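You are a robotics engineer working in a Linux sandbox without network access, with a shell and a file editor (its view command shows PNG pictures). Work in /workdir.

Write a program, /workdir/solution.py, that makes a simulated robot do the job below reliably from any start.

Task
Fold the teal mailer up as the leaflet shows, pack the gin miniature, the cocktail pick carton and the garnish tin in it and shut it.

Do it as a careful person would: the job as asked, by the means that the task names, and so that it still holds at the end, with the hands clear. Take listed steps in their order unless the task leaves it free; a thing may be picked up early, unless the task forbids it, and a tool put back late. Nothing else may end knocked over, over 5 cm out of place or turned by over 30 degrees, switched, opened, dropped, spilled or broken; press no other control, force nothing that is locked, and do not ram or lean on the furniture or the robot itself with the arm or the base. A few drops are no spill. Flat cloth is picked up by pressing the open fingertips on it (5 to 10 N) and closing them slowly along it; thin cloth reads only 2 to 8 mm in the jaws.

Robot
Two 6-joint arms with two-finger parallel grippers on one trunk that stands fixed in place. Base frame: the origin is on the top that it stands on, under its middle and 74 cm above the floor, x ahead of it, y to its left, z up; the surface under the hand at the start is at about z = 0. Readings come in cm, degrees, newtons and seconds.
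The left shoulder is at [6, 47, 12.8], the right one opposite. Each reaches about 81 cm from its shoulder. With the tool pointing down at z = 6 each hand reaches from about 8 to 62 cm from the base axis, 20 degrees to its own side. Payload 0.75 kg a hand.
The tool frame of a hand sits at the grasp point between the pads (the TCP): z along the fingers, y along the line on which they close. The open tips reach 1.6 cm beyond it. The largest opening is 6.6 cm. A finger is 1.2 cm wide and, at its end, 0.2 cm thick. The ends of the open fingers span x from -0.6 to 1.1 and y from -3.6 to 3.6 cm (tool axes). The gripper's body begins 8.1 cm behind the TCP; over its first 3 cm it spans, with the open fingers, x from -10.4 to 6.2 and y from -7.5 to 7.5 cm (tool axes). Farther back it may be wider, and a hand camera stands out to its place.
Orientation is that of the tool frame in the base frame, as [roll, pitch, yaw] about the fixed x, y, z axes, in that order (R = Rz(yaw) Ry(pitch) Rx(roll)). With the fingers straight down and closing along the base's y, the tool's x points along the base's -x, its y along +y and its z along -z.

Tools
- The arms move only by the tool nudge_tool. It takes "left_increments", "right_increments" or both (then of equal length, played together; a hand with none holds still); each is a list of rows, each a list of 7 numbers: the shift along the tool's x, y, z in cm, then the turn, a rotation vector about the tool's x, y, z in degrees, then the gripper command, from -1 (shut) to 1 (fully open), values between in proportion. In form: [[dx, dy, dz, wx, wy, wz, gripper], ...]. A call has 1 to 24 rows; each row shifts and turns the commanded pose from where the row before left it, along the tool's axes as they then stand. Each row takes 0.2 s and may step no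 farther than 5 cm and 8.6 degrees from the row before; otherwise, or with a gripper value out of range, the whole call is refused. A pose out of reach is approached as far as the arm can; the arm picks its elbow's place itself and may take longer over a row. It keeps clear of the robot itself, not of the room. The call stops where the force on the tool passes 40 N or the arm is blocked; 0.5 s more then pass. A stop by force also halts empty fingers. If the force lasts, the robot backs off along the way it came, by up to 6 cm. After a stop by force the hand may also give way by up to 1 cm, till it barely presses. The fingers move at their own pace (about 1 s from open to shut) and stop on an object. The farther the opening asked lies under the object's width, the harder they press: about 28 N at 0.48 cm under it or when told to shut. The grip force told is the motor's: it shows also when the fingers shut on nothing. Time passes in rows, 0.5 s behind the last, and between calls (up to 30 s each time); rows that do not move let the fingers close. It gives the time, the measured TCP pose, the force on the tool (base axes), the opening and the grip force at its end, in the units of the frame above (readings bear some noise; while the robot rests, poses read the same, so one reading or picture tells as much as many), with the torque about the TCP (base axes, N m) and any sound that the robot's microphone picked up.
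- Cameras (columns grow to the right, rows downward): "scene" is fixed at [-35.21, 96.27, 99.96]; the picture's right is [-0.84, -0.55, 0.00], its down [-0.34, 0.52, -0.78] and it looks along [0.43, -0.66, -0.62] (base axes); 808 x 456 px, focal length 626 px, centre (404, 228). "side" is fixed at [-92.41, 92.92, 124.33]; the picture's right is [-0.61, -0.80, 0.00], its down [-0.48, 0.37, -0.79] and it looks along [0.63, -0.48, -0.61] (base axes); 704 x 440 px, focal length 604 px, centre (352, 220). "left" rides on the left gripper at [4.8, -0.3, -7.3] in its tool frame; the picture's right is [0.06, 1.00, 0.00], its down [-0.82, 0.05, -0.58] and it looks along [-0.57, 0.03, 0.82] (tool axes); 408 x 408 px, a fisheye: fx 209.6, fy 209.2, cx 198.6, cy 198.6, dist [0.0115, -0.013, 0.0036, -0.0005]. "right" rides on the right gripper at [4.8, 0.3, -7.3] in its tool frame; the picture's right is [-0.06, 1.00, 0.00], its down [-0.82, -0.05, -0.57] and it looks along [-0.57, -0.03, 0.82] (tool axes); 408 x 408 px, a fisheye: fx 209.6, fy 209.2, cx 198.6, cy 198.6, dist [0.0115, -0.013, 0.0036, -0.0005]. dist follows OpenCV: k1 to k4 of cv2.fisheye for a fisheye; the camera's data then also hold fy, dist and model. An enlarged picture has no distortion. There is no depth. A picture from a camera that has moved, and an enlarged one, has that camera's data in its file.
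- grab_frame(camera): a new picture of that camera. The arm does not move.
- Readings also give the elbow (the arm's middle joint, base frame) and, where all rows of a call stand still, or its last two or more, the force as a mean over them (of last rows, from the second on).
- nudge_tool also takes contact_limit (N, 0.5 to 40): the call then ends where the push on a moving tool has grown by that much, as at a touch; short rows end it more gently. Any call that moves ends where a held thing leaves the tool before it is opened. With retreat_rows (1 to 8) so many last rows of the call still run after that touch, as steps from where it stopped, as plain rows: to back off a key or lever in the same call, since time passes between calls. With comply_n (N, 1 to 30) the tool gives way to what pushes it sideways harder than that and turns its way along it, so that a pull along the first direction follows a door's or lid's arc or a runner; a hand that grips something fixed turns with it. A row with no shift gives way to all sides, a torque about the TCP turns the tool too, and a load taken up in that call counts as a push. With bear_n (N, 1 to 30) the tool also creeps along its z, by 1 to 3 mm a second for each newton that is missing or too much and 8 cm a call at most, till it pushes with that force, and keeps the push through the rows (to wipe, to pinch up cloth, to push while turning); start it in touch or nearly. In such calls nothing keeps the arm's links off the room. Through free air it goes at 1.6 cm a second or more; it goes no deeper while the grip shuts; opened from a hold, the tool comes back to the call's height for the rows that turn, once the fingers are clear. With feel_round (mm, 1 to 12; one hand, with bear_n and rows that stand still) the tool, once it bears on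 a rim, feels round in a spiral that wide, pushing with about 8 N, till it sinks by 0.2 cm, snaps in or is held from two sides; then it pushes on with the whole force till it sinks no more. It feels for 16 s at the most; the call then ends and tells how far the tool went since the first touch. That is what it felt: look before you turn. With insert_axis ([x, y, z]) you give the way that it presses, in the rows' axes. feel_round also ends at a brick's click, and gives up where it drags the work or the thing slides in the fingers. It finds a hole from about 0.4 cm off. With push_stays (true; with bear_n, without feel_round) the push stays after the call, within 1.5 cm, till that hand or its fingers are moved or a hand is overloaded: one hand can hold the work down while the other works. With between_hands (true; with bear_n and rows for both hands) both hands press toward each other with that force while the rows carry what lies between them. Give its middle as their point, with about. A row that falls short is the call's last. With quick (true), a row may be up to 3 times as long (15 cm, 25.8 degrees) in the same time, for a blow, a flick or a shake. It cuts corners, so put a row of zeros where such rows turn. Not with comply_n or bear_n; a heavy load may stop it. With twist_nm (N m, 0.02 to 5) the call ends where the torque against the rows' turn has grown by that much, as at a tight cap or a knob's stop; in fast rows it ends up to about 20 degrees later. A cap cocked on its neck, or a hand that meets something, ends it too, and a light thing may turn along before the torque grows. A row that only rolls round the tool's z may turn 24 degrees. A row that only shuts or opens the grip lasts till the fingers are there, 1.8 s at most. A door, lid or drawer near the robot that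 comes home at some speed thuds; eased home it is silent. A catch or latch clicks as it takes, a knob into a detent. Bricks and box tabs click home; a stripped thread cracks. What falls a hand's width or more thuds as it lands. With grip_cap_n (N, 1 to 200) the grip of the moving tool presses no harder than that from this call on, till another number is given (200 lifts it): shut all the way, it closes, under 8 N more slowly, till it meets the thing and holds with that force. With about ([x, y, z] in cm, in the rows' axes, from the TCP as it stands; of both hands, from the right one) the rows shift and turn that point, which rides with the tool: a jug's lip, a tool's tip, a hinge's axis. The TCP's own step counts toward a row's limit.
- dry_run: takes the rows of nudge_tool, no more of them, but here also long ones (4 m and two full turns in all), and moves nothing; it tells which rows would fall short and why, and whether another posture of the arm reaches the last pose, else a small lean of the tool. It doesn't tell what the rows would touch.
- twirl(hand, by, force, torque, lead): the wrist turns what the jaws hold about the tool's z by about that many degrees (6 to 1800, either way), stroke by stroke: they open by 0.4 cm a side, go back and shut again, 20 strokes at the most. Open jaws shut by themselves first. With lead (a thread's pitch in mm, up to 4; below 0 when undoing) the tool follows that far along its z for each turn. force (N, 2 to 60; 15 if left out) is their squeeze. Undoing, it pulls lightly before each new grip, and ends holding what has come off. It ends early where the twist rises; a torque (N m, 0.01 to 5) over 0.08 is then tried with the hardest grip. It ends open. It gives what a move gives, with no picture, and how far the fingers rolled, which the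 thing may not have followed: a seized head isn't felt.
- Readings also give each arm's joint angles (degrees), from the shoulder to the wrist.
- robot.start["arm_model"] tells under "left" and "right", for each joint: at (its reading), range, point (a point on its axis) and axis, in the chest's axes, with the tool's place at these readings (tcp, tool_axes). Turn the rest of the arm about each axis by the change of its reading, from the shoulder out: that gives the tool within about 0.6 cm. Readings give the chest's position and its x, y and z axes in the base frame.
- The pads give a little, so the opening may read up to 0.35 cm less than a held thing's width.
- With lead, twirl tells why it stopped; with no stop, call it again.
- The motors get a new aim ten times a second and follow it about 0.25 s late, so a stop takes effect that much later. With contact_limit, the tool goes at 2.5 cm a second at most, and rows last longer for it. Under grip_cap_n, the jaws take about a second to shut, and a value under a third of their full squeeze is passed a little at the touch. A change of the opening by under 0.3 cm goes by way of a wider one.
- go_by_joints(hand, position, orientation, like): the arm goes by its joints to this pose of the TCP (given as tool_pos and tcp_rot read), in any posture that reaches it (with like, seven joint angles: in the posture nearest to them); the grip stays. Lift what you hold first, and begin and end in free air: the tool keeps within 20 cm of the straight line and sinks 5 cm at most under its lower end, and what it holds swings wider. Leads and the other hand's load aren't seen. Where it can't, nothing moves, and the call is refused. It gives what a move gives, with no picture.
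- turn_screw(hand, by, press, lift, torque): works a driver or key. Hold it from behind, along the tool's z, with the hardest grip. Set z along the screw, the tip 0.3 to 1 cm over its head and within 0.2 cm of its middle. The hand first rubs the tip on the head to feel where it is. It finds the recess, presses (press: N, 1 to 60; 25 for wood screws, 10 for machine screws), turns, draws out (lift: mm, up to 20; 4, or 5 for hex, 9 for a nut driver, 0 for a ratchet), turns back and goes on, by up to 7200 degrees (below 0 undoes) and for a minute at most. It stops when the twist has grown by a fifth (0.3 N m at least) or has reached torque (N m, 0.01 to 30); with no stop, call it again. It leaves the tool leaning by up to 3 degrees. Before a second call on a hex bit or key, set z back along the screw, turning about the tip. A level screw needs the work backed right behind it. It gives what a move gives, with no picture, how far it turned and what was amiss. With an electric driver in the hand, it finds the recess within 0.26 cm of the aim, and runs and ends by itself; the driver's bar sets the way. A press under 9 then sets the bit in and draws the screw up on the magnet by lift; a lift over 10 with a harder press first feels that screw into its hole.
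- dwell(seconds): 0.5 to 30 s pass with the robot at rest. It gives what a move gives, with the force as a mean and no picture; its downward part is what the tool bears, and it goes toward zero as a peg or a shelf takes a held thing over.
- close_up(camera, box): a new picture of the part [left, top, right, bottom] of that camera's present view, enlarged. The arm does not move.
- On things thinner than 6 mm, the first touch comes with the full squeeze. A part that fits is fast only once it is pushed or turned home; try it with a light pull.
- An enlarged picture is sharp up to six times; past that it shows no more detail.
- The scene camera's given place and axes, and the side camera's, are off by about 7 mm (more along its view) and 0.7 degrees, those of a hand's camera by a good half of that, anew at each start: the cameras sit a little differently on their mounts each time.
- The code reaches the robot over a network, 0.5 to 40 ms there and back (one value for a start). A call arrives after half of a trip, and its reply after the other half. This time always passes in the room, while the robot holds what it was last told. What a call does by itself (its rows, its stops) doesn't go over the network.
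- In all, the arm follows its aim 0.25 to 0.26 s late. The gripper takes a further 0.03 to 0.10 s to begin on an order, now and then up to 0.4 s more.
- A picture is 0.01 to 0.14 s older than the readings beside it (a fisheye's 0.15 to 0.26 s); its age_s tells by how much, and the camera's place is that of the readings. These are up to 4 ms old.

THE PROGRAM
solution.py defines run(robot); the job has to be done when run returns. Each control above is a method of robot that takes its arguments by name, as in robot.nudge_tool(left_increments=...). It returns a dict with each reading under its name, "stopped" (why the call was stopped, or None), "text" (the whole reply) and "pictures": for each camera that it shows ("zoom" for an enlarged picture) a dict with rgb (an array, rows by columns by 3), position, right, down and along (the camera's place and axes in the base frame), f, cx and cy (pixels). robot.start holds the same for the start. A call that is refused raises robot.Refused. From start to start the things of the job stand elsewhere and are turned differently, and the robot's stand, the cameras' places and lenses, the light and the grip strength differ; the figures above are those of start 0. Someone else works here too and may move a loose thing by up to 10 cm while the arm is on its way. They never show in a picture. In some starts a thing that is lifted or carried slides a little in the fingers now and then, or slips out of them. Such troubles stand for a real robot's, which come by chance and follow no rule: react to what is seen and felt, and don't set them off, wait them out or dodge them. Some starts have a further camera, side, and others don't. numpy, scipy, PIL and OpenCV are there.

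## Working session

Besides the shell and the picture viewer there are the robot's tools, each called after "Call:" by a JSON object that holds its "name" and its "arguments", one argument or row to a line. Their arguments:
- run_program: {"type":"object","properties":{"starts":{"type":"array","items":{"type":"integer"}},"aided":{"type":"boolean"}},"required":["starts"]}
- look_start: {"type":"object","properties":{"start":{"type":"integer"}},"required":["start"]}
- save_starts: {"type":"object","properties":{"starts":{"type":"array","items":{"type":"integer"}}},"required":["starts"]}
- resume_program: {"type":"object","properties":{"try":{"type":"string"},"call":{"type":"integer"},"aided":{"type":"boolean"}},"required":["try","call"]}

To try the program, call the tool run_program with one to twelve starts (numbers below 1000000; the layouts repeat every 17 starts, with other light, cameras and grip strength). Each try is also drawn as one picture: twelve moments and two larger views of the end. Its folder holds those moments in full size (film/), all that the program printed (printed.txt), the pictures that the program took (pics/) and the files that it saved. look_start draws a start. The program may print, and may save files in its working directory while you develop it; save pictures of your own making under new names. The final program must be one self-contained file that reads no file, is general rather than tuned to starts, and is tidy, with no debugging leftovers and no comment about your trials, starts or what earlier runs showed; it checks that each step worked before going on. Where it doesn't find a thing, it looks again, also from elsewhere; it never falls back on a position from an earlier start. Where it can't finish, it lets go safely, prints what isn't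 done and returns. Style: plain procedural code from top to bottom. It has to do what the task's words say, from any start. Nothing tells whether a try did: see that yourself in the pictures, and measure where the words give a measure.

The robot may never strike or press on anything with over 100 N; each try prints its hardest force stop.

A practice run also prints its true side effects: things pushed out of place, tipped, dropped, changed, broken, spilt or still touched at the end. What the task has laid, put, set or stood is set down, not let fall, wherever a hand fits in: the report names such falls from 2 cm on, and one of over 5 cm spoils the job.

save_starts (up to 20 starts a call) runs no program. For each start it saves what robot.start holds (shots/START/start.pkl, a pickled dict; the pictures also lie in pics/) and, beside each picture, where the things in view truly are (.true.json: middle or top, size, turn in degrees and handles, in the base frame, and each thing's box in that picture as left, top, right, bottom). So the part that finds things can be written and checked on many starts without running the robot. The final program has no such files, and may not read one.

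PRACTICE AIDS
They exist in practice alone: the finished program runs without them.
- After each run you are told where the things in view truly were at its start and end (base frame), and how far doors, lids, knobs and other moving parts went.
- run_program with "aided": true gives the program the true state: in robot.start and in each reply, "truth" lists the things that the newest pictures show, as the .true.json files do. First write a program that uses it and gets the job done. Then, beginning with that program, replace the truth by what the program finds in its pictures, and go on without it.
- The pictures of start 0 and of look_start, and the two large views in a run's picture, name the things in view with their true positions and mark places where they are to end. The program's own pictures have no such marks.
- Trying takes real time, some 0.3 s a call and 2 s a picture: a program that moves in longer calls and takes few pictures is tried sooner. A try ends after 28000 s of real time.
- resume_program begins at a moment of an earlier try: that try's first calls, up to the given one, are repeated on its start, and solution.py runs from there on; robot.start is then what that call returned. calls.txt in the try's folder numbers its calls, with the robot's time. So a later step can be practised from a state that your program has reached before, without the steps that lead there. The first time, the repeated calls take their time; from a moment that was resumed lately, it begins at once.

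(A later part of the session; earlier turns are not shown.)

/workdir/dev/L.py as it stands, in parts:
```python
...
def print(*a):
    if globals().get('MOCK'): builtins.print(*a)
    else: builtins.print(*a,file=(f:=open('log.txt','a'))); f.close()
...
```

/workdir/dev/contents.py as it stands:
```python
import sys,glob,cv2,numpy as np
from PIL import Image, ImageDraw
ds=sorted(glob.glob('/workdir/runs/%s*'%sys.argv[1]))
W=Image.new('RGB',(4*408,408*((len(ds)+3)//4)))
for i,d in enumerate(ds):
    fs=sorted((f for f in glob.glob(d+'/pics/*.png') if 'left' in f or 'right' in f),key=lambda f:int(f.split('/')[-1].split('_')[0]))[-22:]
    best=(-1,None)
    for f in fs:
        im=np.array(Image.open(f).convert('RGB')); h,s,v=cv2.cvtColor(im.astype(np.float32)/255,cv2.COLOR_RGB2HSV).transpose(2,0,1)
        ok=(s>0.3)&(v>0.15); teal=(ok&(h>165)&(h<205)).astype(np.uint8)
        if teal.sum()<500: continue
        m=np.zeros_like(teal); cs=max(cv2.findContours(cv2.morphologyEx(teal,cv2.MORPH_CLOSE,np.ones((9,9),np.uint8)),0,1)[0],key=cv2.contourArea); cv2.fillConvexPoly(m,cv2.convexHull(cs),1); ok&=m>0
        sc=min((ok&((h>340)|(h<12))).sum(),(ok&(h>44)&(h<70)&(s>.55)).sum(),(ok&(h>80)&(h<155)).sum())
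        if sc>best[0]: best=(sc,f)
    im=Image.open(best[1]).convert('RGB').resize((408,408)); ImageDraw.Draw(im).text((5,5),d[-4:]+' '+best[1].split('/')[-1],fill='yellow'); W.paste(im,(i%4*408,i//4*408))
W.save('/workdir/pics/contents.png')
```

Call:
{"name": "run_program", "arguments": {
  "starts": [4013,4014,4016,4005,4006,4009,4010],
  "aided": false
}}

```text
start 4013: the program ran to its end; ended at 1327 s after 804 calls; force stops 0; side effects: none; picture: runs/080_start4013/film.png
truly, at the start (base frame, cm): teal mailer middle [10.6, -20.3, 0.1], turned -71.0 degrees; gin miniature middle [2.7, 14.6, 1.0], turned -138.0 degrees; teal mailer inside top [11.0, -20.2, 0.2], turned -71.0 degrees; cocktail pick carton middle [23.4, -37.0, 1.0], turned 16.0 degrees; garnish tin middle [23.6, -52.0, 0.9], turned 48.0 degrees; teal mailer right back ear middle [21.5, -27.8, 0.1], turned to 0.0 degrees (shut 90.0, open 0.0); teal mailer right inner wall middle [16.2, -36.4, 0.1], turned to 0.0 degrees (shut 90.0, open 0.0); teal mailer right lid wing middle [29.0, -24.2, 0.1], turned to 0.0 degrees (shut 90.0, open 0.0); teal mailer right wall top middle [15.3, -33.7, 0.1], turned to -0.0 degrees (shut 90.0, open 0.0); teal mailer right outer wall middle [14.3, -31.0, 0.1], turned to -0.0 degrees (shut 90.0, open 0.0); leaflet middle [50.4, -20.1, 13.3], turned -74.0 degrees; teal mailer right front ear middle [6.6, -33.0, 0.1], turned to -0.0 degrees (shut 90.0, open 0.0); teal mailer back wall middle [18.2, -17.6, 0.1], turned to -0.0 degrees (shut 90.0, open 0.0); teal mailer lid middle [25.7, -15.0, 0.1], turned to -0.0 degrees (shut 90.0, open 0.0); teal mailer tuck flap middle [32.9, -12.5, 0.1], turned to -0.0 degrees (shut 90.0, open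 0.0); teal mailer front wall middle [3.0, -22.9, 0.1], turned to -0.0 degrees (shut 90.0, open 0.0)
truly, at the end (base frame, cm): teal mailer middle [27.0, -0.1, 0.1], turned 89.0 degrees; gin miniature middle [27.4, 2.8, 1.2], turned -90.0 degrees; teal mailer left wall top middle [26.9, -8.5, 5.5], turned to 88.0 degrees (shut 90.0, open 0.0); teal mailer right wall top middle [27.1, 8.3, 5.5], turned to 87.6 degrees (shut 90.0, open 0.0); teal mailer left outer wall middle [26.9, -8.7, 2.8], turned to 89.5 degrees (shut 90.0, open 0.0); teal mailer left inner wall middle [26.9, -8.2, 2.9], turned to 91.2 degrees (shut 90.0, open 0.0); leaflet middle [50.9, -20.0, 13.3], turned -76.0 degrees; teal mailer left front ear middle [30.0, -8.5, 2.7], turned to 89.5 degrees (shut 90.0, open 0.0); teal mailer right outer wall middle [27.1, 8.5, 2.8], turned to 89.5 degrees (shut 90.0, open 0.0); teal mailer right lid wing middle [26.7, 7.5, 3.3], turned to 94.8 degrees (shut 90.0, open 0.0); teal mailer right inner wall middle [27.0, 8.0, 2.9], turned to 91.6 degrees (shut 90.0, open 0.0); teal mailer lid middle [26.6, -0.1, 5.3], turned to 95.5 degrees (shut 90.0, open 0.0); teal mailer back wall middle [21.5, 0.0, 2.8], turned to 86.7 degrees (shut 90.0, open 0.0); teal mailer tuck flap middle [31.9, -0.1, 2.7], turned to 83.5 degrees (shut 90.0, open 0.0); teal mailer front wall middle [32.4, -0.1, 2.8], turned to 88.6 degrees (shut 90.0, open 0.0)
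truly, parts that move: teal mailer right back ear turns from 90 (shut) to 0 (open) degrees: 0 at the start, -46.7 to 166.3 on the way, 89.4 at the end; teal mailer right inner wall turns from 90 (shut) to 0 (open) degrees: 0 at the start, 0 to 106.7 on the way, 91.6 at the end; teal mailer right lid wing turns from 90 (shut) to 0 (open) degrees: 0 at the start, 0 to 168.7 on the way, 94.8 at the end; teal mailer right wall top turns from 90 (shut) to 0 (open) degrees: -0 at the start, -0.2 to 94.5 on the way, 87.6 at the end; teal mailer right outer wall turns from 90 (shut) to 0 (open) degrees: -0 at the start, -0.1 to 90.6 on the way, 89.5 at the end; teal mailer right front ear turns from 90 (shut) to 0 (open) degrees: -0 at the start, -78.2 to 172 on the way, 89.5 at the end; teal mailer back wall turns from 90 (shut) to 0 (open) degrees: -0 at the start, -0.1 to 167.2 on the way, 86.7 at the end; teal mailer lid turns from 90 (shut) to 0 (open) degrees: -0 at the start, -93 to 95.6 on the way, 95.5 at the end
The mailer is folded, packed and shut.

start 4014: the program ran to its end; ended at 847 s after 524 calls; force stops 0; side effects: none; picture: runs/080_start4014/film.png
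truly, at the start (base frame, cm): teal mailer middle [17.4, 1.4, 0.1], turned 55.0 degrees; gin miniature middle [5.4, -31.6, 1.0], turned -175.0 degrees; teal mailer inside top [17.0, 1.6, 0.2], turned 55.0 degrees; cocktail pick carton middle [18.0, 31.0, 0.9], turned -178.0 degrees; garnish tin middle [24.2, 19.9, 1.1], turned -40.0 degrees; teal mailer right inner wall middle [27.2, 15.4, 0.1], turned to -0.0 degrees (shut 90.0, open 0.0); teal mailer front wall middle [23.9, -3.2, 0.1], turned to -0.0 degrees (shut 90.0, open 0.0); teal mailer right wall top middle [25.6, 13.0, 0.1], turned to -0.0 degrees (shut 90.0, open 0.0); teal mailer right outer wall middle [23.9, 10.6, 0.1], turned to -0.0 degrees (shut 90.0, open 0.0); teal mailer right front ear middle [30.0, 5.6, 0.1], turned to -0.0 degrees (shut 90.0, open 0.0); teal mailer left front ear middle [17.7, -11.9, 0.1], turned to -0.0 degrees (shut 90.0, open 0.0); teal mailer right back ear middle [17.1, 14.7, 0.1], turned to 0.0 degrees (shut 90.0, open 0.0); teal mailer left outer wall middle [10.9, -7.8, 0.1], turned to -0.0 degrees (shut 90.0, open 0.0); teal mailer left wall top middle [9.2, -10.2, 0.1], turned to -0.0 degrees (shut 90.0, open 0.0); teal mailer right lid wing middle [9.8, 18.7, 0.1], turned to 0.0 degrees (shut 90.0, open 0.0); teal mailer back wall middle [10.8, 6.0, 0.1], turned to 0.0 degrees (shut 90.0, open 0.0)
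truly, at the end (base frame, cm): teal mailer middle [26.8, 0.2, 0.1], turned 86.0 degrees; cocktail pick carton middle [26.8, 3.4, 1.1], turned 175.0 degrees; garnish tin middle [26.7, 3.1, 2.8], turned 16.0 degrees; teal mailer left wall top middle [26.1, -8.2, 5.5], turned to 87.6 degrees (shut 90.0, open 0.0); teal mailer right wall top middle [27.4, 8.6, 5.5], turned to 87.8 degrees (shut 90.0, open 0.0); teal mailer left outer wall middle [26.1, -8.4, 2.8], turned to 89.5 degrees (shut 90.0, open 0.0); teal mailer left lid wing middle [25.9, -7.4, 3.3], turned to 94.2 degrees (shut 90.0, open 0.0); teal mailer left inner wall middle [26.2, -7.9, 2.9], turned to 91.7 degrees (shut 90.0, open 0.0); teal mailer left front ear middle [29.2, -8.4, 2.7], turned to 89.5 degrees (shut 90.0, open 0.0); teal mailer right outer wall middle [27.5, 8.8, 2.8], turned to 89.5 degrees (shut 90.0, open 0.0); teal mailer right lid wing middle [27.1, 7.8, 3.3], turned to 94.4 degrees (shut 90.0, open 0.0); teal mailer right inner wall middle [27.4, 8.3, 2.9], turned to 91.5 degrees (shut 90.0, open 0.0); teal mailer lid middle [26.4, 0.2, 5.3], turned to 94.7 degrees (shut 90.0, open 0.0); teal mailer back wall middle [21.3, 0.6, 2.8], turned to 87.5 degrees (shut 90.0, open 0.0); teal mailer tuck flap middle [31.8, -0.2, 2.7], turned to 84.4 degrees (shut 90.0, open 0.0); teal mailer front wall middle [32.1, -0.2, 2.8], turned to 89.4 degrees (shut 90.0, open 0.0)
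truly, parts that move: teal mailer right inner wall turns from 90 (shut) to 0 (open) degrees: -0 at the start, -0 to 102.5 on the way, 91.5 at the end; teal mailer front wall turns from 90 (shut) to 0 (open) degrees: -0 at the start, -0 to 162.3 on the way, 89.4 at the end; teal mailer right wall top turns from 90 (shut) to 0 (open) degrees: -0 at the start, -0.2 to 96.5 on the way, 87.8 at the end; teal mailer right outer wall turns from 90 (shut) to 0 (open) degrees: -0 at the start, -0.1 to 90.6 on the way, 89.5 at the end; teal mailer right front ear turns from 90 (shut) to 0 (open) degrees: -0 at the start, -74.4 to 171.4 on the way, 89.5 at the end; teal mailer left front ear turns from 90 (shut) to 0 (open) degrees: -0 at the start, -74.4 to 170.7 on the way, 89.5 at the end; teal mailer right back ear turns from 90 (shut) to 0 (open) degrees: 0 at the start, -81.9 to 167.1 on the way, 89.4 at the end; teal mailer left outer wall turns from 90 (shut) to 0 (open) degrees: -0 at the start, -0.1 to 90.6 on the way, 89.5 at the end
The mailer is folded, packed and shut.

start 4016: the program ran to its end; ended at 898 s after 565 calls; force stops 0; side effects: none; picture: runs/080_start4016/film.png
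truly, at the start (base frame, cm): teal mailer middle [31.5, 5.6, 0.1], turned 90.0 degrees; gin miniature middle [30.1, -28.4, 1.0], turned 151.0 degrees; teal mailer inside top [31.1, 5.6, 0.2], turned 90.0 degrees; cocktail pick carton middle [35.3, 27.5, 1.0], turned -45.0 degrees; garnish tin middle [7.7, 33.7, 0.9], turned -108.0 degrees; teal mailer left outer wall middle [31.5, -5.7, 0.1], turned to -0.0 degrees (shut 90.0, open 0.0); teal mailer left wall top middle [31.4, -8.6, 0.1], turned to 0.0 degrees (shut 90.0, open 0.0); teal mailer left front ear middle [39.3, -5.1, 0.1], turned to -0.0 degrees (shut 90.0, open 0.0); teal mailer left inner wall middle [31.4, -11.5, 0.1], turned to 0.0 degrees (shut 90.0, open 0.0); teal mailer left back ear middle [23.6, -5.0, 0.1], turned to 0.0 degrees (shut 90.0, open 0.0); teal mailer front wall middle [39.6, 5.5, 0.1], turned to 0.0 degrees (shut 90.0, open 0.0); teal mailer back wall middle [23.5, 5.7, 0.1], turned to -0.0 degrees (shut 90.0, open 0.0); teal mailer left lid wing middle [15.3, -4.0, 0.1], turned to 0.0 degrees (shut 90.0, open 0.0); teal mailer lid middle [15.6, 5.7, 0.1], turned to -0.0 degrees (shut 90.0, open 0.0); teal mailer right front ear middle [39.5, 16.2, 0.1], turned to -0.0 degrees (shut 90.0, open 0.0); teal mailer right inner wall middle [31.7, 22.7, 0.1], turned to -0.0 degrees (shut 90.0, open 0.0)
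truly, at the end (base frame, cm): teal mailer middle [25.7, -0.3, 0.1], turned 86.0 degrees; cocktail pick carton middle [25.2, 2.8, 1.1], turned -7.0 degrees; garnish tin middle [25.5, 2.7, 2.8], turned -52.0 degrees; teal mailer left wall top middle [25.1, -8.7, 5.5], turned to 88.0 degrees (shut 90.0, open 0.0); teal mailer right wall top middle [26.2, 8.0, 5.5], turned to 87.9 degrees (shut 90.0, open 0.0); teal mailer left outer wall middle [25.1, -8.9, 2.8], turned to 89.5 degrees (shut 90.0, open 0.0); teal mailer left inner wall middle [25.1, -8.4, 2.9], turned to 91.2 degrees (shut 90.0, open 0.0); teal mailer left front ear middle [28.2, -8.9, 2.7], turned to 89.5 degrees (shut 90.0, open 0.0); teal mailer right outer wall middle [26.3, 8.3, 2.8], turned to 89.5 degrees (shut 90.0, open 0.0); teal mailer right lid wing middle [25.7, 7.4, 3.3], turned to 91.4 degrees (shut 90.0, open 0.0); teal mailer right inner wall middle [26.2, 7.7, 2.9], turned to 91.3 degrees (shut 90.0, open 0.0); teal mailer lid middle [25.1, -0.3, 5.3], turned to 96.7 degrees (shut 90.0, open 0.0); teal mailer back wall middle [20.1, 0.0, 2.8], turned to 85.5 degrees (shut 90.0, open 0.0); teal mailer tuck flap middle [30.6, -0.7, 2.7], turned to 82.2 degrees (shut 90.0, open 0.0); teal mailer front wall middle [31.1, -0.7, 2.8], turned to 89.0 degrees (shut 90.0, open 0.0)
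truly, parts that move: teal mailer left outer wall turns from 90 (shut) to 0 (open) degrees: -0 at the start, -0.1 to 90.6 on the way, 89.5 at the end; teal mailer left wall top turns from 90 (shut) to 0 (open) degrees: 0 at the start, -0.2 to 91.4 on the way, 88 at the end; teal mailer left front ear turns from 90 (shut) to 0 (open) degrees: -0 at the start, -74.2 to 171.2 on the way, 89.5 at the end; teal mailer left inner wall turns from 90 (shut) to 0 (open) degrees: 0 at the start, 0 to 108.1 on the way, 91.2 at the end; teal mailer left back ear turns from 90 (shut) to 0 (open) degrees: 0 at the start, -47.2 to 168.5 on the way, 89.4 at the end; teal mailer front wall turns from 90 (shut) to 0 (open) degrees: 0 at the start, 0 to 162.3 on the way, 89 at the end; teal mailer back wall turns from 90 (shut) to 0 (open) degrees: -0 at the start, -0.1 to 168.3 on the way, 85.5 at the end; teal mailer left lid wing turns from 90 (shut) to 0 (open) degrees: 0 at the start, 0 to 163.8 on the way, 94.6 at the end
The mailer is folded, packed and shut.

start 4005: the program ran to its end; ended at 846 s after 515 calls; force stops 0; side effects: none; picture: runs/080_start4005/film.png
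truly, at the start (base frame, cm): teal mailer middle [20.1, 9.7, 0.1], turned 123.0 degrees; gin miniature middle [28.1, -25.4, 1.0], turned -53.0 degrees; teal mailer inside top [19.7, 9.5, 0.2], turned 123.0 degrees; cocktail pick carton middle [18.9, 35.3, 0.9], turned -68.0 degrees; garnish tin middle [30.7, 33.8, 0.9], turned 39.0 degrees; teal mailer right front ear middle [20.9, 22.9, 0.1], turned to -0.0 degrees (shut 90.0, open 0.0); teal mailer right inner wall middle [10.8, 24.1, 0.1], turned to 0.0 degrees (shut 90.0, open 0.0); teal mailer right wall top middle [12.4, 21.7, 0.1], turned to 0.0 degrees (shut 90.0, open 0.0); teal mailer front wall middle [26.8, 14.0, 0.1], turned to 0.0 degrees (shut 90.0, open 0.0); teal mailer right outer wall middle [14.0, 19.2, 0.1], turned to -0.0 degrees (shut 90.0, open 0.0)
truly, at the end (base frame, cm): teal mailer middle [27.2, 0.9, 0.1], turned 91.0 degrees; cocktail pick carton middle [26.9, 4.1, 1.1], turned 1.0 degrees; garnish tin middle [26.8, 3.7, 2.8], turned 101.0 degrees; teal mailer right wall top middle [27.1, 9.3, 5.5], turned to 87.5 degrees (shut 90.0, open 0.0); teal mailer left wall top middle [27.4, -7.5, 5.5], turned to 88.7 degrees (shut 90.0, open 0.0); teal mailer right outer wall middle [27.1, 9.5, 2.8], turned to 89.5 degrees (shut 90.0, open 0.0); teal mailer right lid wing middle [26.8, 8.5, 3.3], turned to 93.2 degrees (shut 90.0, open 0.0); teal mailer right inner wall middle [27.1, 9.0, 2.9], turned to 91.7 degrees (shut 90.0, open 0.0); teal mailer right front ear middle [30.1, 9.3, 2.7], turned to 89.5 degrees (shut 90.0, open 0.0); teal mailer left outer wall middle [27.4, -7.7, 2.8], turned to 89.5 degrees (shut 90.0, open 0.0); teal mailer left inner wall middle [27.4, -7.2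, 2.9], turned to 90.5 degrees (shut 90.0, open 0.0); teal mailer left front ear middle [30.4, -7.4, 2.7], turned to 89.5 degrees (shut 90.0, open 0.0); teal mailer lid middle [26.9, 0.9, 5.3], turned to 94.5 degrees (shut 90.0, open 0.0); teal mailer back wall middle [21.8, 0.8, 2.8], turned to 87.7 degrees (shut 90.0, open 0.0); teal mailer tuck flap middle [32.2, 1.0, 2.7], turned to 84.6 degrees (shut 90.0, open 0.0); teal mailer front wall middle [32.6, 1.0, 2.8], turned to 89.0 degrees (shut 90.0, open 0.0)
truly, parts that move: teal mailer right front ear turns from 90 (shut) to 0 (open) degrees: -0 at the start, -75.2 to 172 on the way, 89.5 at the end; teal mailer right inner wall turns from 90 (shut) to 0 (open) degrees: 0 at the start, 0 to 107.1 on the way, 91.7 at the end; teal mailer right wall top turns from 90 (shut) to 0 (open) degrees: 0 at the start, 0 to 94.8 on the way, 87.5 at the end; teal mailer front wall turns from 90 (shut) to 0 (open) degrees: 0 at the start, 0 to 162.4 on the way, 89 at the end; teal mailer right outer wall turns from 90 (shut) to 0 (open) degrees: -0 at the start, -0.1 to 90.6 on the way, 89.5 at the end; teal mailer right back ear turns from 90 (shut) to 0 (open) degrees: 0 at the start, -81.9 to 167.7 on the way, 89.4 at the end; teal mailer left lid wing turns from 90 (shut) to 0 (open) degrees: 0 at the start, 0 to 161.7 on the way, 93.6 at the end; teal mailer left inner wall turns from 90 (shut) to 0 (open) degrees: 0 at the start, 0 to 107.4 on the way, 90.5 at the end
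The mailer is folded, packed and shut.

start 4006: the program ran to its end; ended at 906 s after 562 calls; force stops 0; side effects: none; picture: runs/080_start4006/film.png
truly, at the start (base frame, cm): teal mailer middle [22.3, -3.8, 0.1], turned 90.0 degrees; gin miniature middle [4.4, -24.8, 1.0], turned -37.0 degrees; teal mailer inside top [21.9, -3.8, 0.2], turned 90.0 degrees; cocktail pick carton middle [4.9, 29.5, 0.9], turned 106.0 degrees; garnish tin middle [20.1, 25.2, 0.9], turned -96.0 degrees; teal mailer front wall middle [30.3, -3.8, 0.1], turned to 0.0 degrees (shut 90.0, open 0.0); teal mailer left front ear middle [30.2, -14.5, 0.1], turned to -0.0 degrees (shut 90.0, open 0.0); teal mailer right front ear middle [30.2, 6.9, 0.1], turned to -0.0 degrees (shut 90.0, open 0.0); teal mailer left outer wall middle [22.3, -15.1, 0.1], turned to -0.0 degrees (shut 90.0, open 0.0); teal mailer right outer wall middle [22.3, 7.5, 0.1], turned to -0.0 degrees (shut 90.0, open 0.0); teal mailer back wall middle [14.3, -3.8, 0.1], turned to -0.0 degrees (shut 90.0, open 0.0); teal mailer left wall top middle [22.3, -18.0, 0.1], turned to 0.0 degrees (shut 90.0, open 0.0); teal mailer right wall top middle [22.4, 10.4, 0.1], turned to 0.0 degrees (shut 90.0, open 0.0); teal mailer right inner wall middle [22.4, 13.3, 0.1], turned to 0.0 degrees (shut 90.0, open 0.0); teal mailer left back ear middle [14.4, -14.5, 0.1], turned to 0.0 degrees (shut 90.0, open 0.0); teal mailer left inner wall middle [22.3, -20.9, 0.1], turned to 0.0 degrees (shut 90.0, open 0.0)
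truly, at the end (base frame, cm): teal mailer middle [26.2, -0.2, 0.1], turned 84.0 degrees; cocktail pick carton middle [26.3, 3.0, 1.1], turned 174.0 degrees; garnish tin middle [25.8, 2.8, 2.8], turned -42.0 degrees; teal mailer left wall top middle [25.3, -8.5, 5.5], turned to 88.5 degrees (shut 90.0, open 0.0); teal mailer right wall top middle [27.1, 8.1, 5.5], turned to 87.5 degrees (shut 90.0, open 0.0); teal mailer left outer wall middle [25.3, -8.8, 2.8], turned to 89.5 degrees (shut 90.0, open 0.0); teal mailer left lid wing middle [25.0, -7.7, 3.3], turned to 94.0 degrees (shut 90.0, open 0.0); teal mailer left inner wall middle [25.4, -8.2, 2.9], turned to 90.8 degrees (shut 90.0, open 0.0); teal mailer right outer wall middle [27.2, 8.4, 2.8], turned to 89.5 degrees (shut 90.0, open 0.0); teal mailer right lid wing middle [26.7, 7.4, 3.3], turned to 93.0 degrees (shut 90.0, open 0.0); teal mailer right inner wall middle [27.1, 7.8, 2.9], turned to 91.7 degrees (shut 90.0, open 0.0); teal mailer lid middle [25.8, -0.1, 5.3], turned to 95.9 degrees (shut 90.0, open 0.0); teal mailer back wall middle [20.7, 0.4, 2.8], turned to 86.4 degrees (shut 90.0, open 0.0); teal mailer front wall middle [31.6, -0.8, 2.8], turned to 89.8 degrees (shut 90.0, open 0.0); teal mailer tuck flap middle [31.2, -0.7, 2.7], turned to 83.2 degrees (shut 90.0, open 0.0)
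truly, parts that move: teal mailer front wall turns from 90 (shut) to 0 (open) degrees: 0 at the start, 0 to 163.3 on the way, 89.8 at the end; teal mailer left front ear turns from 90 (shut) to 0 (open) degrees: -0 at the start, -77.6 to 172 on the way, 89.5 at the end; teal mailer right front ear turns from 90 (shut) to 0 (open) degrees: -0 at the start, -77.6 to 170.2 on the way, 89.5 at the end; teal mailer left outer wall turns from 90 (shut) to 0 (open) degrees: -0 at the start, -0 to 90.6 on the way, 89.5 at the end; teal mailer right outer wall turns from 90 (shut) to 0 (open) degrees: -0 at the start, -0 to 90 on the way, 89.5 at the end; teal mailer back wall turns from 90 (shut) to 0 (open) degrees: -0 at the start, -0.2 to 166.3 on the way, 86.4 at the end; teal mailer left wall top turns from 90 (shut) to 0 (open) degrees: 0 at the start, -0.2 to 90.8 on the way, 88.5 at the end; teal mailer right wall top turns from 90 (shut) to 0 (open) degrees: 0 at the start, -0.2 to 91 on the way, 87.5 at the end
The mailer is folded, packed and shut.

start 4009: the program ran to its end; ended at 918 s after 549 calls; force stops 0; side effects: none; picture: runs/080_start4009/film.png
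truly, at the start (base frame, cm): teal mailer middle [24.7, 5.0, 0.1], turned 60.0 degrees; gin miniature middle [17.7, -25.8, 1.0], turned 13.0 degrees; teal mailer inside top [24.4, 5.2, 0.2], turned 60.0 degrees; cocktail pick carton middle [27.1, 38.0, 0.9], turned -133.0 degrees; garnish tin middle [13.4, 35.2, 0.9], turned -170.0 degrees; teal mailer front wall middle [31.7, 1.0, 0.1], turned to 0.0 degrees (shut 90.0, open 0.0); teal mailer left front ear middle [26.2, -8.2, 0.1], turned to -0.0 degrees (shut 90.0, open 0.0); teal mailer left outer wall middle [19.0, -4.7, 0.1], turned to -0.0 degrees (shut 90.0, open 0.0); teal mailer right front ear middle [36.9, 10.3, 0.1], turned to -0.0 degrees (shut 90.0, open 0.0); teal mailer left wall top middle [17.6, -7.3, 0.1], turned to 0.0 degrees (shut 90.0, open 0.0); teal mailer back wall middle [17.8, 9.1, 0.1], turned to -0.0 degrees (shut 90.0, open 0.0); teal mailer right outer wall middle [30.4, 14.8, 0.1], turned to -0.0 degrees (shut 90.0, open 0.0); teal mailer left inner wall middle [16.1, -9.8, 0.1], turned to 0.0 degrees (shut 90.0, open 0.0); teal mailer left back ear middle [12.5, -0.2, 0.1], turned to 0.0 degrees (shut 90.0, open 0.0); teal mailer right wall top middle [31.9, 17.3, 0.1], turned to 0.0 degrees (shut 90.0, open 0.0); teal mailer right back ear middle [23.3, 18.2, 0.1], turned to 0.0 degrees (shut 90.0, open 0.0)
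truly, at the end (base frame, cm): teal mailer middle [27.5, 0.8, 0.1], turned 86.0 degrees; gin miniature middle [26.8, -2.1, 1.2], turned -94.0 degrees; cocktail pick carton middle [27.6, 3.9, 1.1], turned -4.0 degrees; garnish tin middle [27.4, 3.6, 2.8], turned -114.0 degrees; teal mailer right wall top middle [28.1, 9.1, 5.5], turned to 87.5 degrees (shut 90.0, open 0.0); teal mailer left wall top middle [26.9, -7.6, 5.5], turned to 87.0 degrees (shut 90.0, open 0.0); teal mailer right outer wall middle [28.1, 9.3, 2.8], turned to 89.5 degrees (shut 90.0, open 0.0); teal mailer right lid wing middle [27.5, 8.4, 3.3], turned to 94.6 degrees (shut 90.0, open 0.0); teal mailer right inner wall middle [28.1, 8.8, 2.9], turned to 91.7 degrees (shut 90.0, open 0.0); teal mailer left outer wall middle [26.8, -7.8, 2.8], turned to 89.5 degrees (shut 90.0, open 0.0); teal mailer left inner wall middle [26.9, -7.3, 2.9], turned to 92.3 degrees (shut 90.0, open 0.0); teal mailer right front ear middle [31.2, 8.9, 2.7], turned to 89.5 degrees (shut 90.0, open 0.0); teal mailer left front ear middle [29.9, -7.8, 2.7], turned to 89.5 degrees (shut 90.0, open 0.0); teal mailer lid middle [26.9, 0.8, 5.3], turned to 97.6 degrees (shut 90.0, open 0.0); teal mailer back wall middle [21.9, 1.2, 2.8], turned to 84.6 degrees (shut 90.0, open 0.0); teal mailer tuck flap middle [32.3, 0.4, 2.7], turned to 81.2 degrees (shut 90.0, open 0.0)
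truly, parts that move: teal mailer front wall turns from 90 (shut) to 0 (open) degrees: 0 at the start, 0 to 162.9 on the way, 89 at the end; teal mailer left front ear turns from 90 (shut) to 0 (open) degrees: -0 at the start, -76.3 to 169.7 on the way, 89.5 at the end; teal mailer left outer wall turns from 90 (shut) to 0 (open) degrees: -0 at the start, -0 to 90.6 on the way, 89.5 at the end; teal mailer right front ear turns from 90 (shut) to 0 (open) degrees: -0 at the start, -76.3 to 171 on the way, 89.5 at the end; teal mailer left wall top turns from 90 (shut) to 0 (open) degrees: 0 at the start, -0.2 to 94.4 on the way, 87 at the end; teal mailer back wall turns from 90 (shut) to 0 (open) degrees: -0 at the start, -0 to 168 on the way, 84.6 at the end; teal mailer right outer wall turns from 90 (shut) to 0 (open) degrees: -0 at the start, -0 to 90.6 on the way, 89.5 at the end; teal mailer left inner wall turns from 90 (shut) to 0 (open) degrees: 0 at the start, 0 to 108.7 on the way, 92.3 at the end
The mailer is folded, packed and shut.

start 4010: the program ran to its end; ended at 915 s after 555 calls; force stops 0; side effects: none; picture: runs/080_start4010/film.png
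truly, at the start (base frame, cm): teal mailer middle [22.6, 25.1, 0.1], turned 93.0 degrees; gin miniature middle [24.6, -23.8, 1.0], turned 168.0 degrees; teal mailer inside top [22.2, 25.1, 0.2], turned 93.0 degrees; cocktail pick carton middle [12.7, 60.5, 0.9], turned -68.0 degrees; garnish tin middle [25.6, 55.1, 0.9], turned 76.0 degrees; teal mailer right front ear middle [29.9, 36.2, 0.1], turned to -0.0 degrees (shut 90.0, open 0.0); teal mailer right inner wall middle [21.7, 42.2, 0.1], turned to 0.0 degrees (shut 90.0, open 0.0); teal mailer right wall top middle [21.8, 39.3, 0.1], turned to 0.0 degrees (shut 90.0, open 0.0); teal mailer right outer wall middle [22.0, 36.4, 0.1], turned to -0.0 degrees (shut 90.0, open 0.0); teal mailer front wall middle [30.6, 25.5, 0.1], turned to 0.0 degrees (shut 90.0, open 0.0); teal mailer right back ear middle [14.2, 35.3, 0.1], turned to 0.0 degrees (shut 90.0, open 0.0); teal mailer left front ear middle [31.1, 14.9, 0.1], turned to -0.0 degrees (shut 90.0, open 0.0); teal mailer back wall middle [14.6, 24.6, 0.1], turned to -0.0 degrees (shut 90.0, open 0.0); teal mailer left outer wall middle [23.3, 13.8, 0.1], turned to -0.0 degrees (shut 90.0, open 0.0); teal mailer right lid wing middle [6.0, 33.9, 0.1], turned to 0.0 degrees (shut 90.0, open 0.0); teal mailer left wall top middle [23.4, 10.9, 0.1], turned to 0.0 degrees (shut 90.0, open 0.0)
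truly, at the end (base frame, cm): teal mailer middle [27.1, 0.7, 0.1], turned 87.0 degrees; cocktail pick carton middle [27.1, 3.6, 1.1], turned -4.0 degrees; garnish tin middle [27.1, 3.5, 2.8], turned 134.0 degrees; teal mailer right wall top middle [27.5, 9.0, 5.5], turned to 87.6 degrees (shut 90.0, open 0.0); teal mailer left wall top middle [26.7, -7.7, 5.5], turned to 88.3 degrees (shut 90.0, open 0.0); teal mailer right lid wing middle [27.1, 8.4, 3.3], turned to 90.6 degrees (shut 90.0, open 0.0); teal mailer right inner wall middle [27.5, 8.7, 2.9], turned to 91.7 degrees (shut 90.0, open 0.0); teal mailer left outer wall middle [26.7, -7.9, 2.8], turned to 89.5 degrees (shut 90.0, open 0.0); teal mailer left inner wall middle [26.8, -7.4, 2.9], turned to 91.0 degrees (shut 90.0, open 0.0); teal mailer left lid wing middle [26.4, -6.9, 3.3], turned to 96.1 degrees (shut 90.0, open 0.0); teal mailer left front ear middle [29.8, -7.8, 2.7], turned to 89.5 degrees (shut 90.0, open 0.0); teal mailer lid middle [26.7, 0.7, 5.3], turned to 95.8 degrees (shut 90.0, open 0.0); teal mailer tuck flap middle [32.1, 0.4, 2.7], turned to 83.2 degrees (shut 90.0, open 0.0); teal mailer front wall middle [32.5, 0.4, 2.8], turned to 89.1 degrees (shut 90.0, open 0.0)
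truly, parts that move: teal mailer right front ear turns from 90 (shut) to 0 (open) degrees: -0 at the start, -77.1 to 171.2 on the way, 89.5 at the end; teal mailer right inner wall turns from 90 (shut) to 0 (open) degrees: 0 at the start, 0 to 108 on the way, 91.7 at the end; teal mailer right wall top turns from 90 (shut) to 0 (open) degrees: 0 at the start, -0.2 to 98 on the way, 87.6 at the end; teal mailer right outer wall turns from 90 (shut) to 0 (open) degrees: -0 at the start, -0 to 90.6 on the way, 89.5 at the end; teal mailer front wall turns from 90 (shut) to 0 (open) degrees: 0 at the start, 0 to 163.1 on the way, 89.1 at the end; teal mailer right back ear turns from 90 (shut) to 0 (open) degrees: 0 at the start, -80.8 to 165.2 on the way, 89.5 at the end; teal mailer left front ear turns from 90 (shut) to 0 (open) degrees: -0 at the start, -77.1 to 169.6 on the way, 89.5 at the end; teal mailer back wall turns from 90 (shut) to 0 (open) degrees: -0 at the start, -0 to 167.1 on the way, 86.4 at the end
The mailer is folded, packed and shut.
```

```bash
cd /workdir && python3 dev/contents.py 080; ls runs/080_start4013 runs/080_start4013/film; cat runs/080_start4013/printed.txt; python3 - <<'E'
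from PIL import Image, ImageDraw
import glob
rs=sorted(glob.glob('runs/080_start*'))
ims=[]
for r in rs:
    f=sorted(glob.glob(r+'/film/11_*.png'))
    im=Image.open(f[0]).convert('RGB'); d=ImageDraw.Draw(im); d.text((5,5),r[-9:],fill=(255,0,0)); ims.append(im)
w,h=ims[0].size
S=Image.new('RGB',(w*2,h*4))
for i,im in enumerate(ims): S.paste(im.resize((w,h)),((i%2)*w,(i//2)*h))
S.save('pics/ends080.png'); print(S.size)
E
```

```text
runs/080_start4013:
calls.txt
film
film.png
pics
printed.txt
solution.py

runs/080_start4013/film:
00_0s.png
01_60s.png
02_118s.png
03_239s.png
04_478s.png
05_654s.png
06_803s.png
07_903s.png
08_1049s.png
09_1191s.png
10_1247s.png
11_1327s.png
The mailer is folded, packed and shut.
(1280, 1600)
```

View /workdir/runs/080_start4013/film.png

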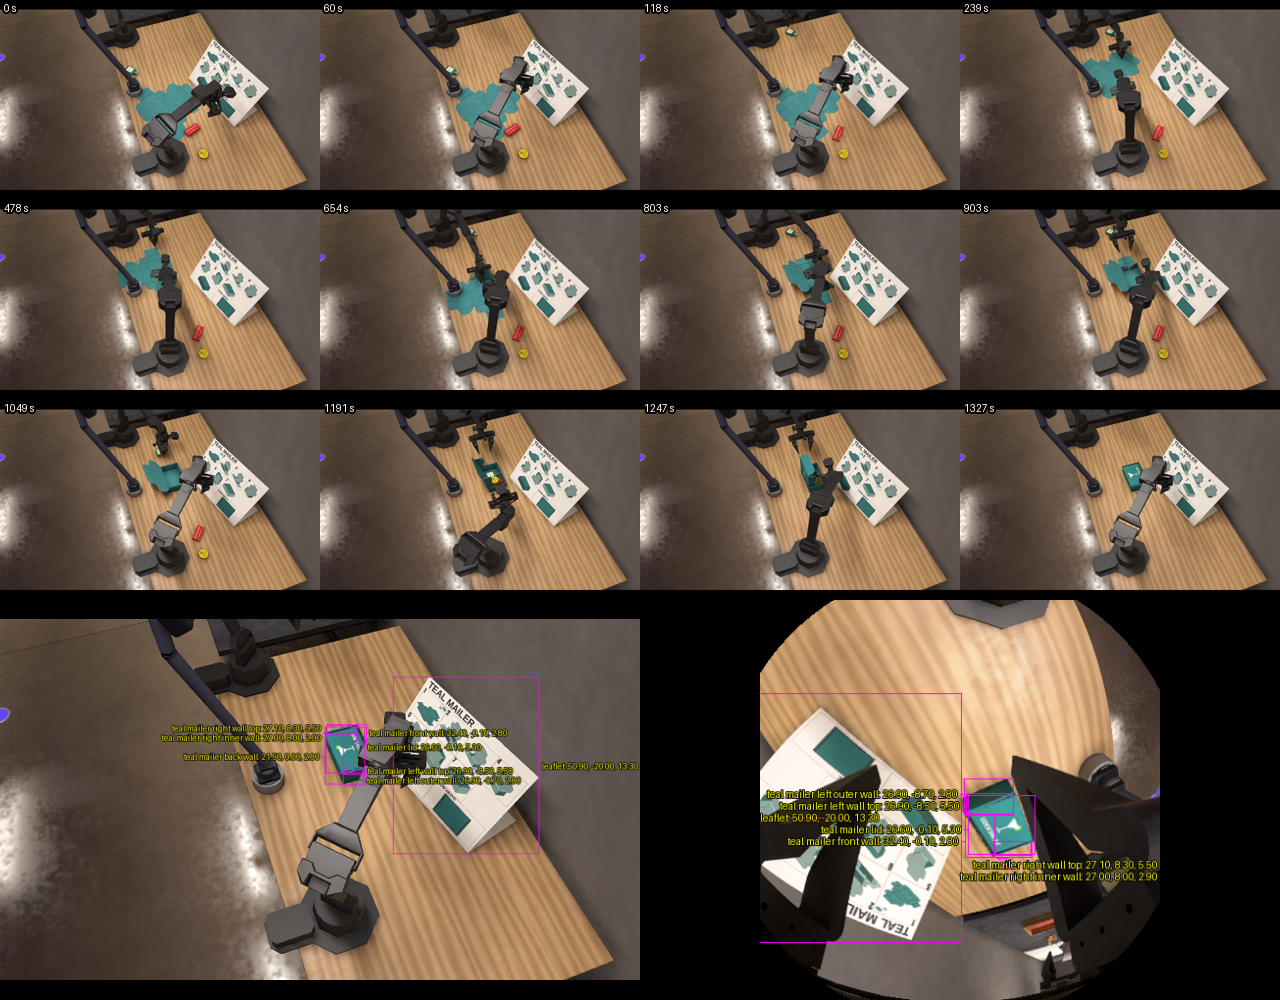

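View /workdir/pics/ends080.png

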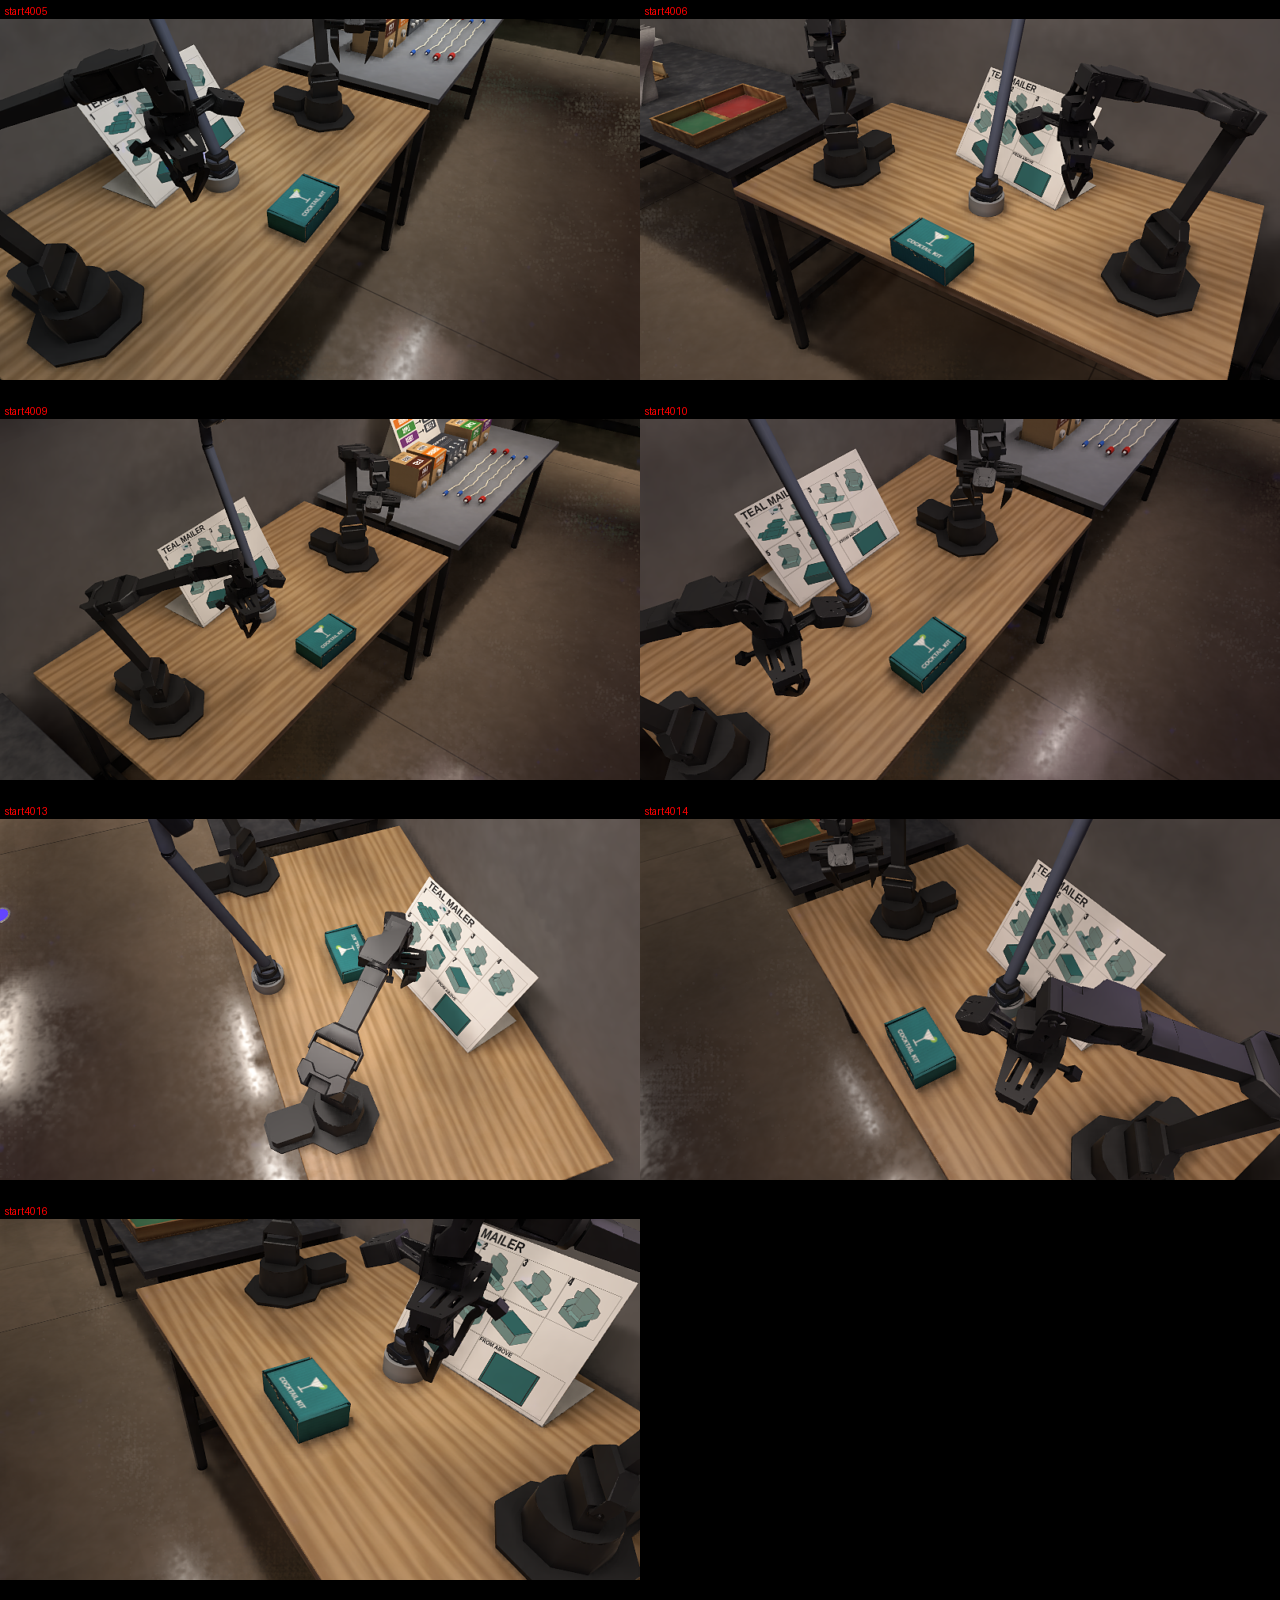

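View /workdir/pics/contents.png

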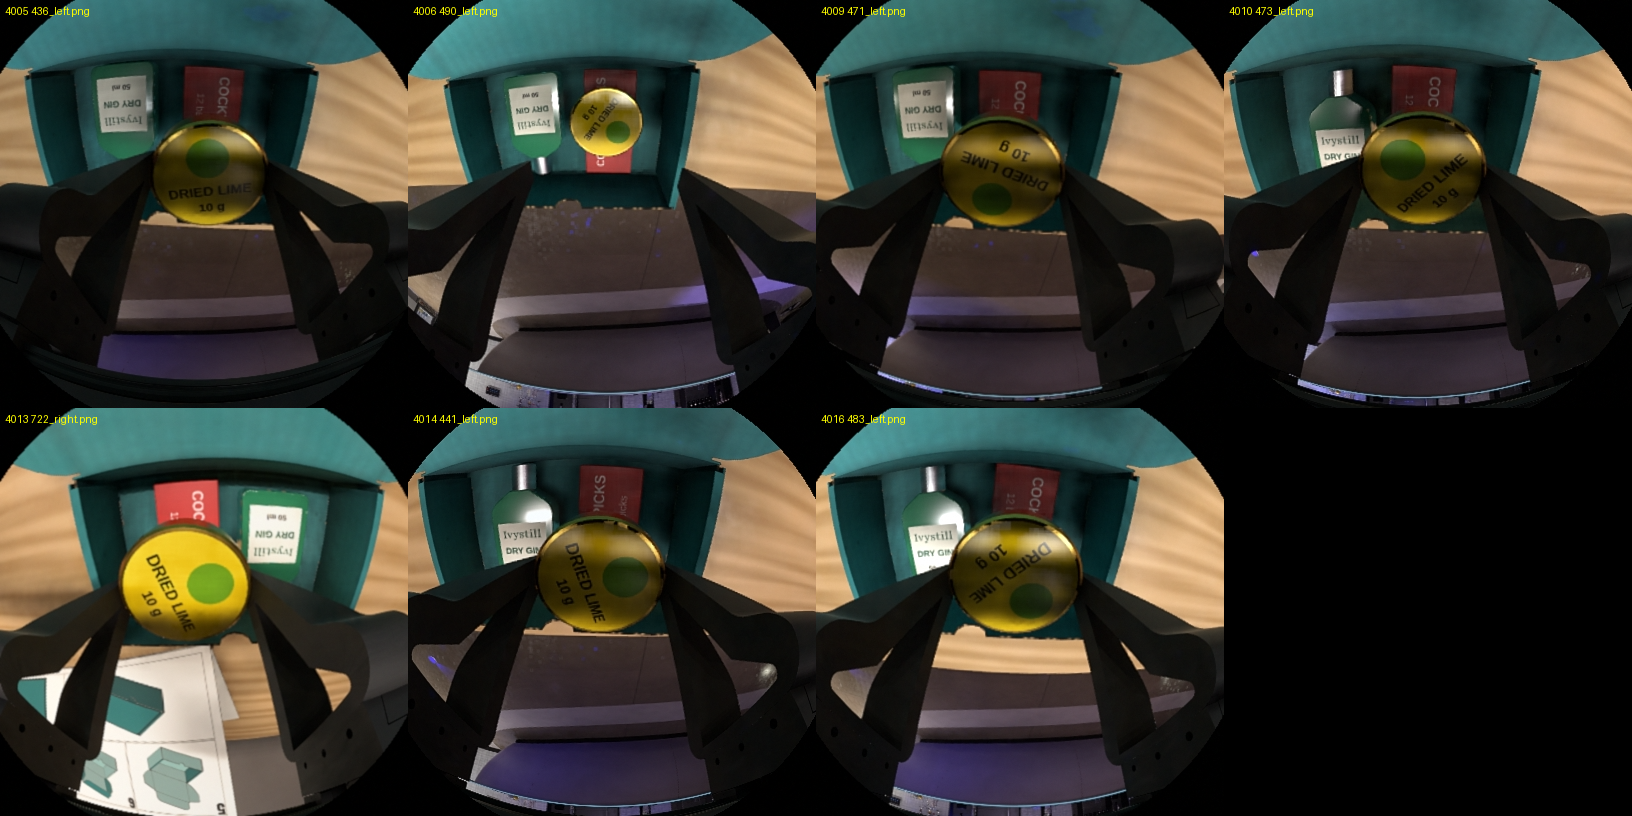

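```bash
cd /workdir && python3 - <<'E'
from PIL import Image
a=Image.open('runs/080_start4013/film/09_1191s.png').convert('RGB')
b=Image.open('runs/080_start4013/film/05_654s.png').convert('RGB')
print(a.size)
S=Image.new('RGB',(1280,640))
S.paste(a.crop((270,70,420,220)).resize((640,640),Image.LANCZOS),(0,0))
S.paste(b.crop((210,80,410,280)).resize((640,640),Image.LANCZOS),(640,0))
S.save('pics/c4013.png')
E
cmp solution.py runs/080_start4013/solution.py && echo "same as tried"
grep -nE "open\(|imwrite|imread|pickle|truth|np\.save|np\.load|dbg|DEBUG|TODO" solution.py | head; grep -niE "#.*(trial|earlier run|start [0-9])" solution.py | head; grep -n "^import\|^from" solution.py; grep -n "print(" solution.py
```

```text
(640, 400)
same as tried
1:import re
2:import warnings
4:import cv2
5:import numpy as np
6:from scipy import ndimage as ndi
7:from scipy.optimize import least_squares
8:from scipy.spatial.distance import cdist
9:from scipy.spatial.transform import Rotation
2204:        print("The mailer is folded, packed and shut.")
2207:        print("Stopped: %s. Not done: %s." % (trouble, ", ".join(left_to_do)))
```

View /workdir/pics/c4013.png

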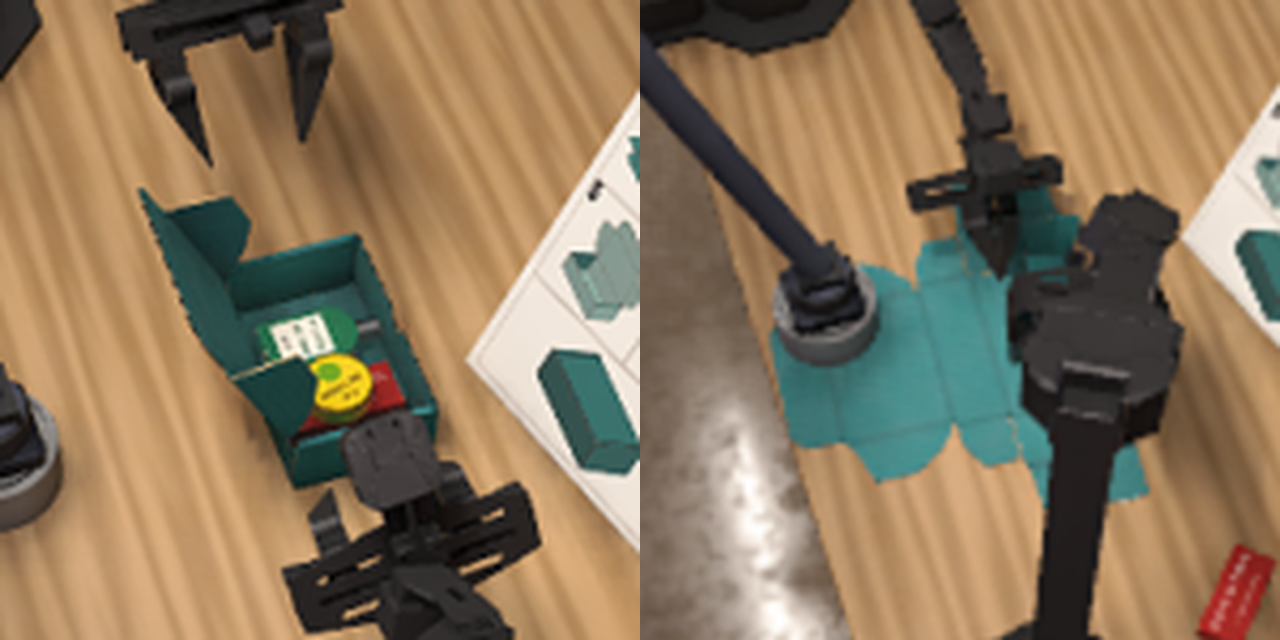

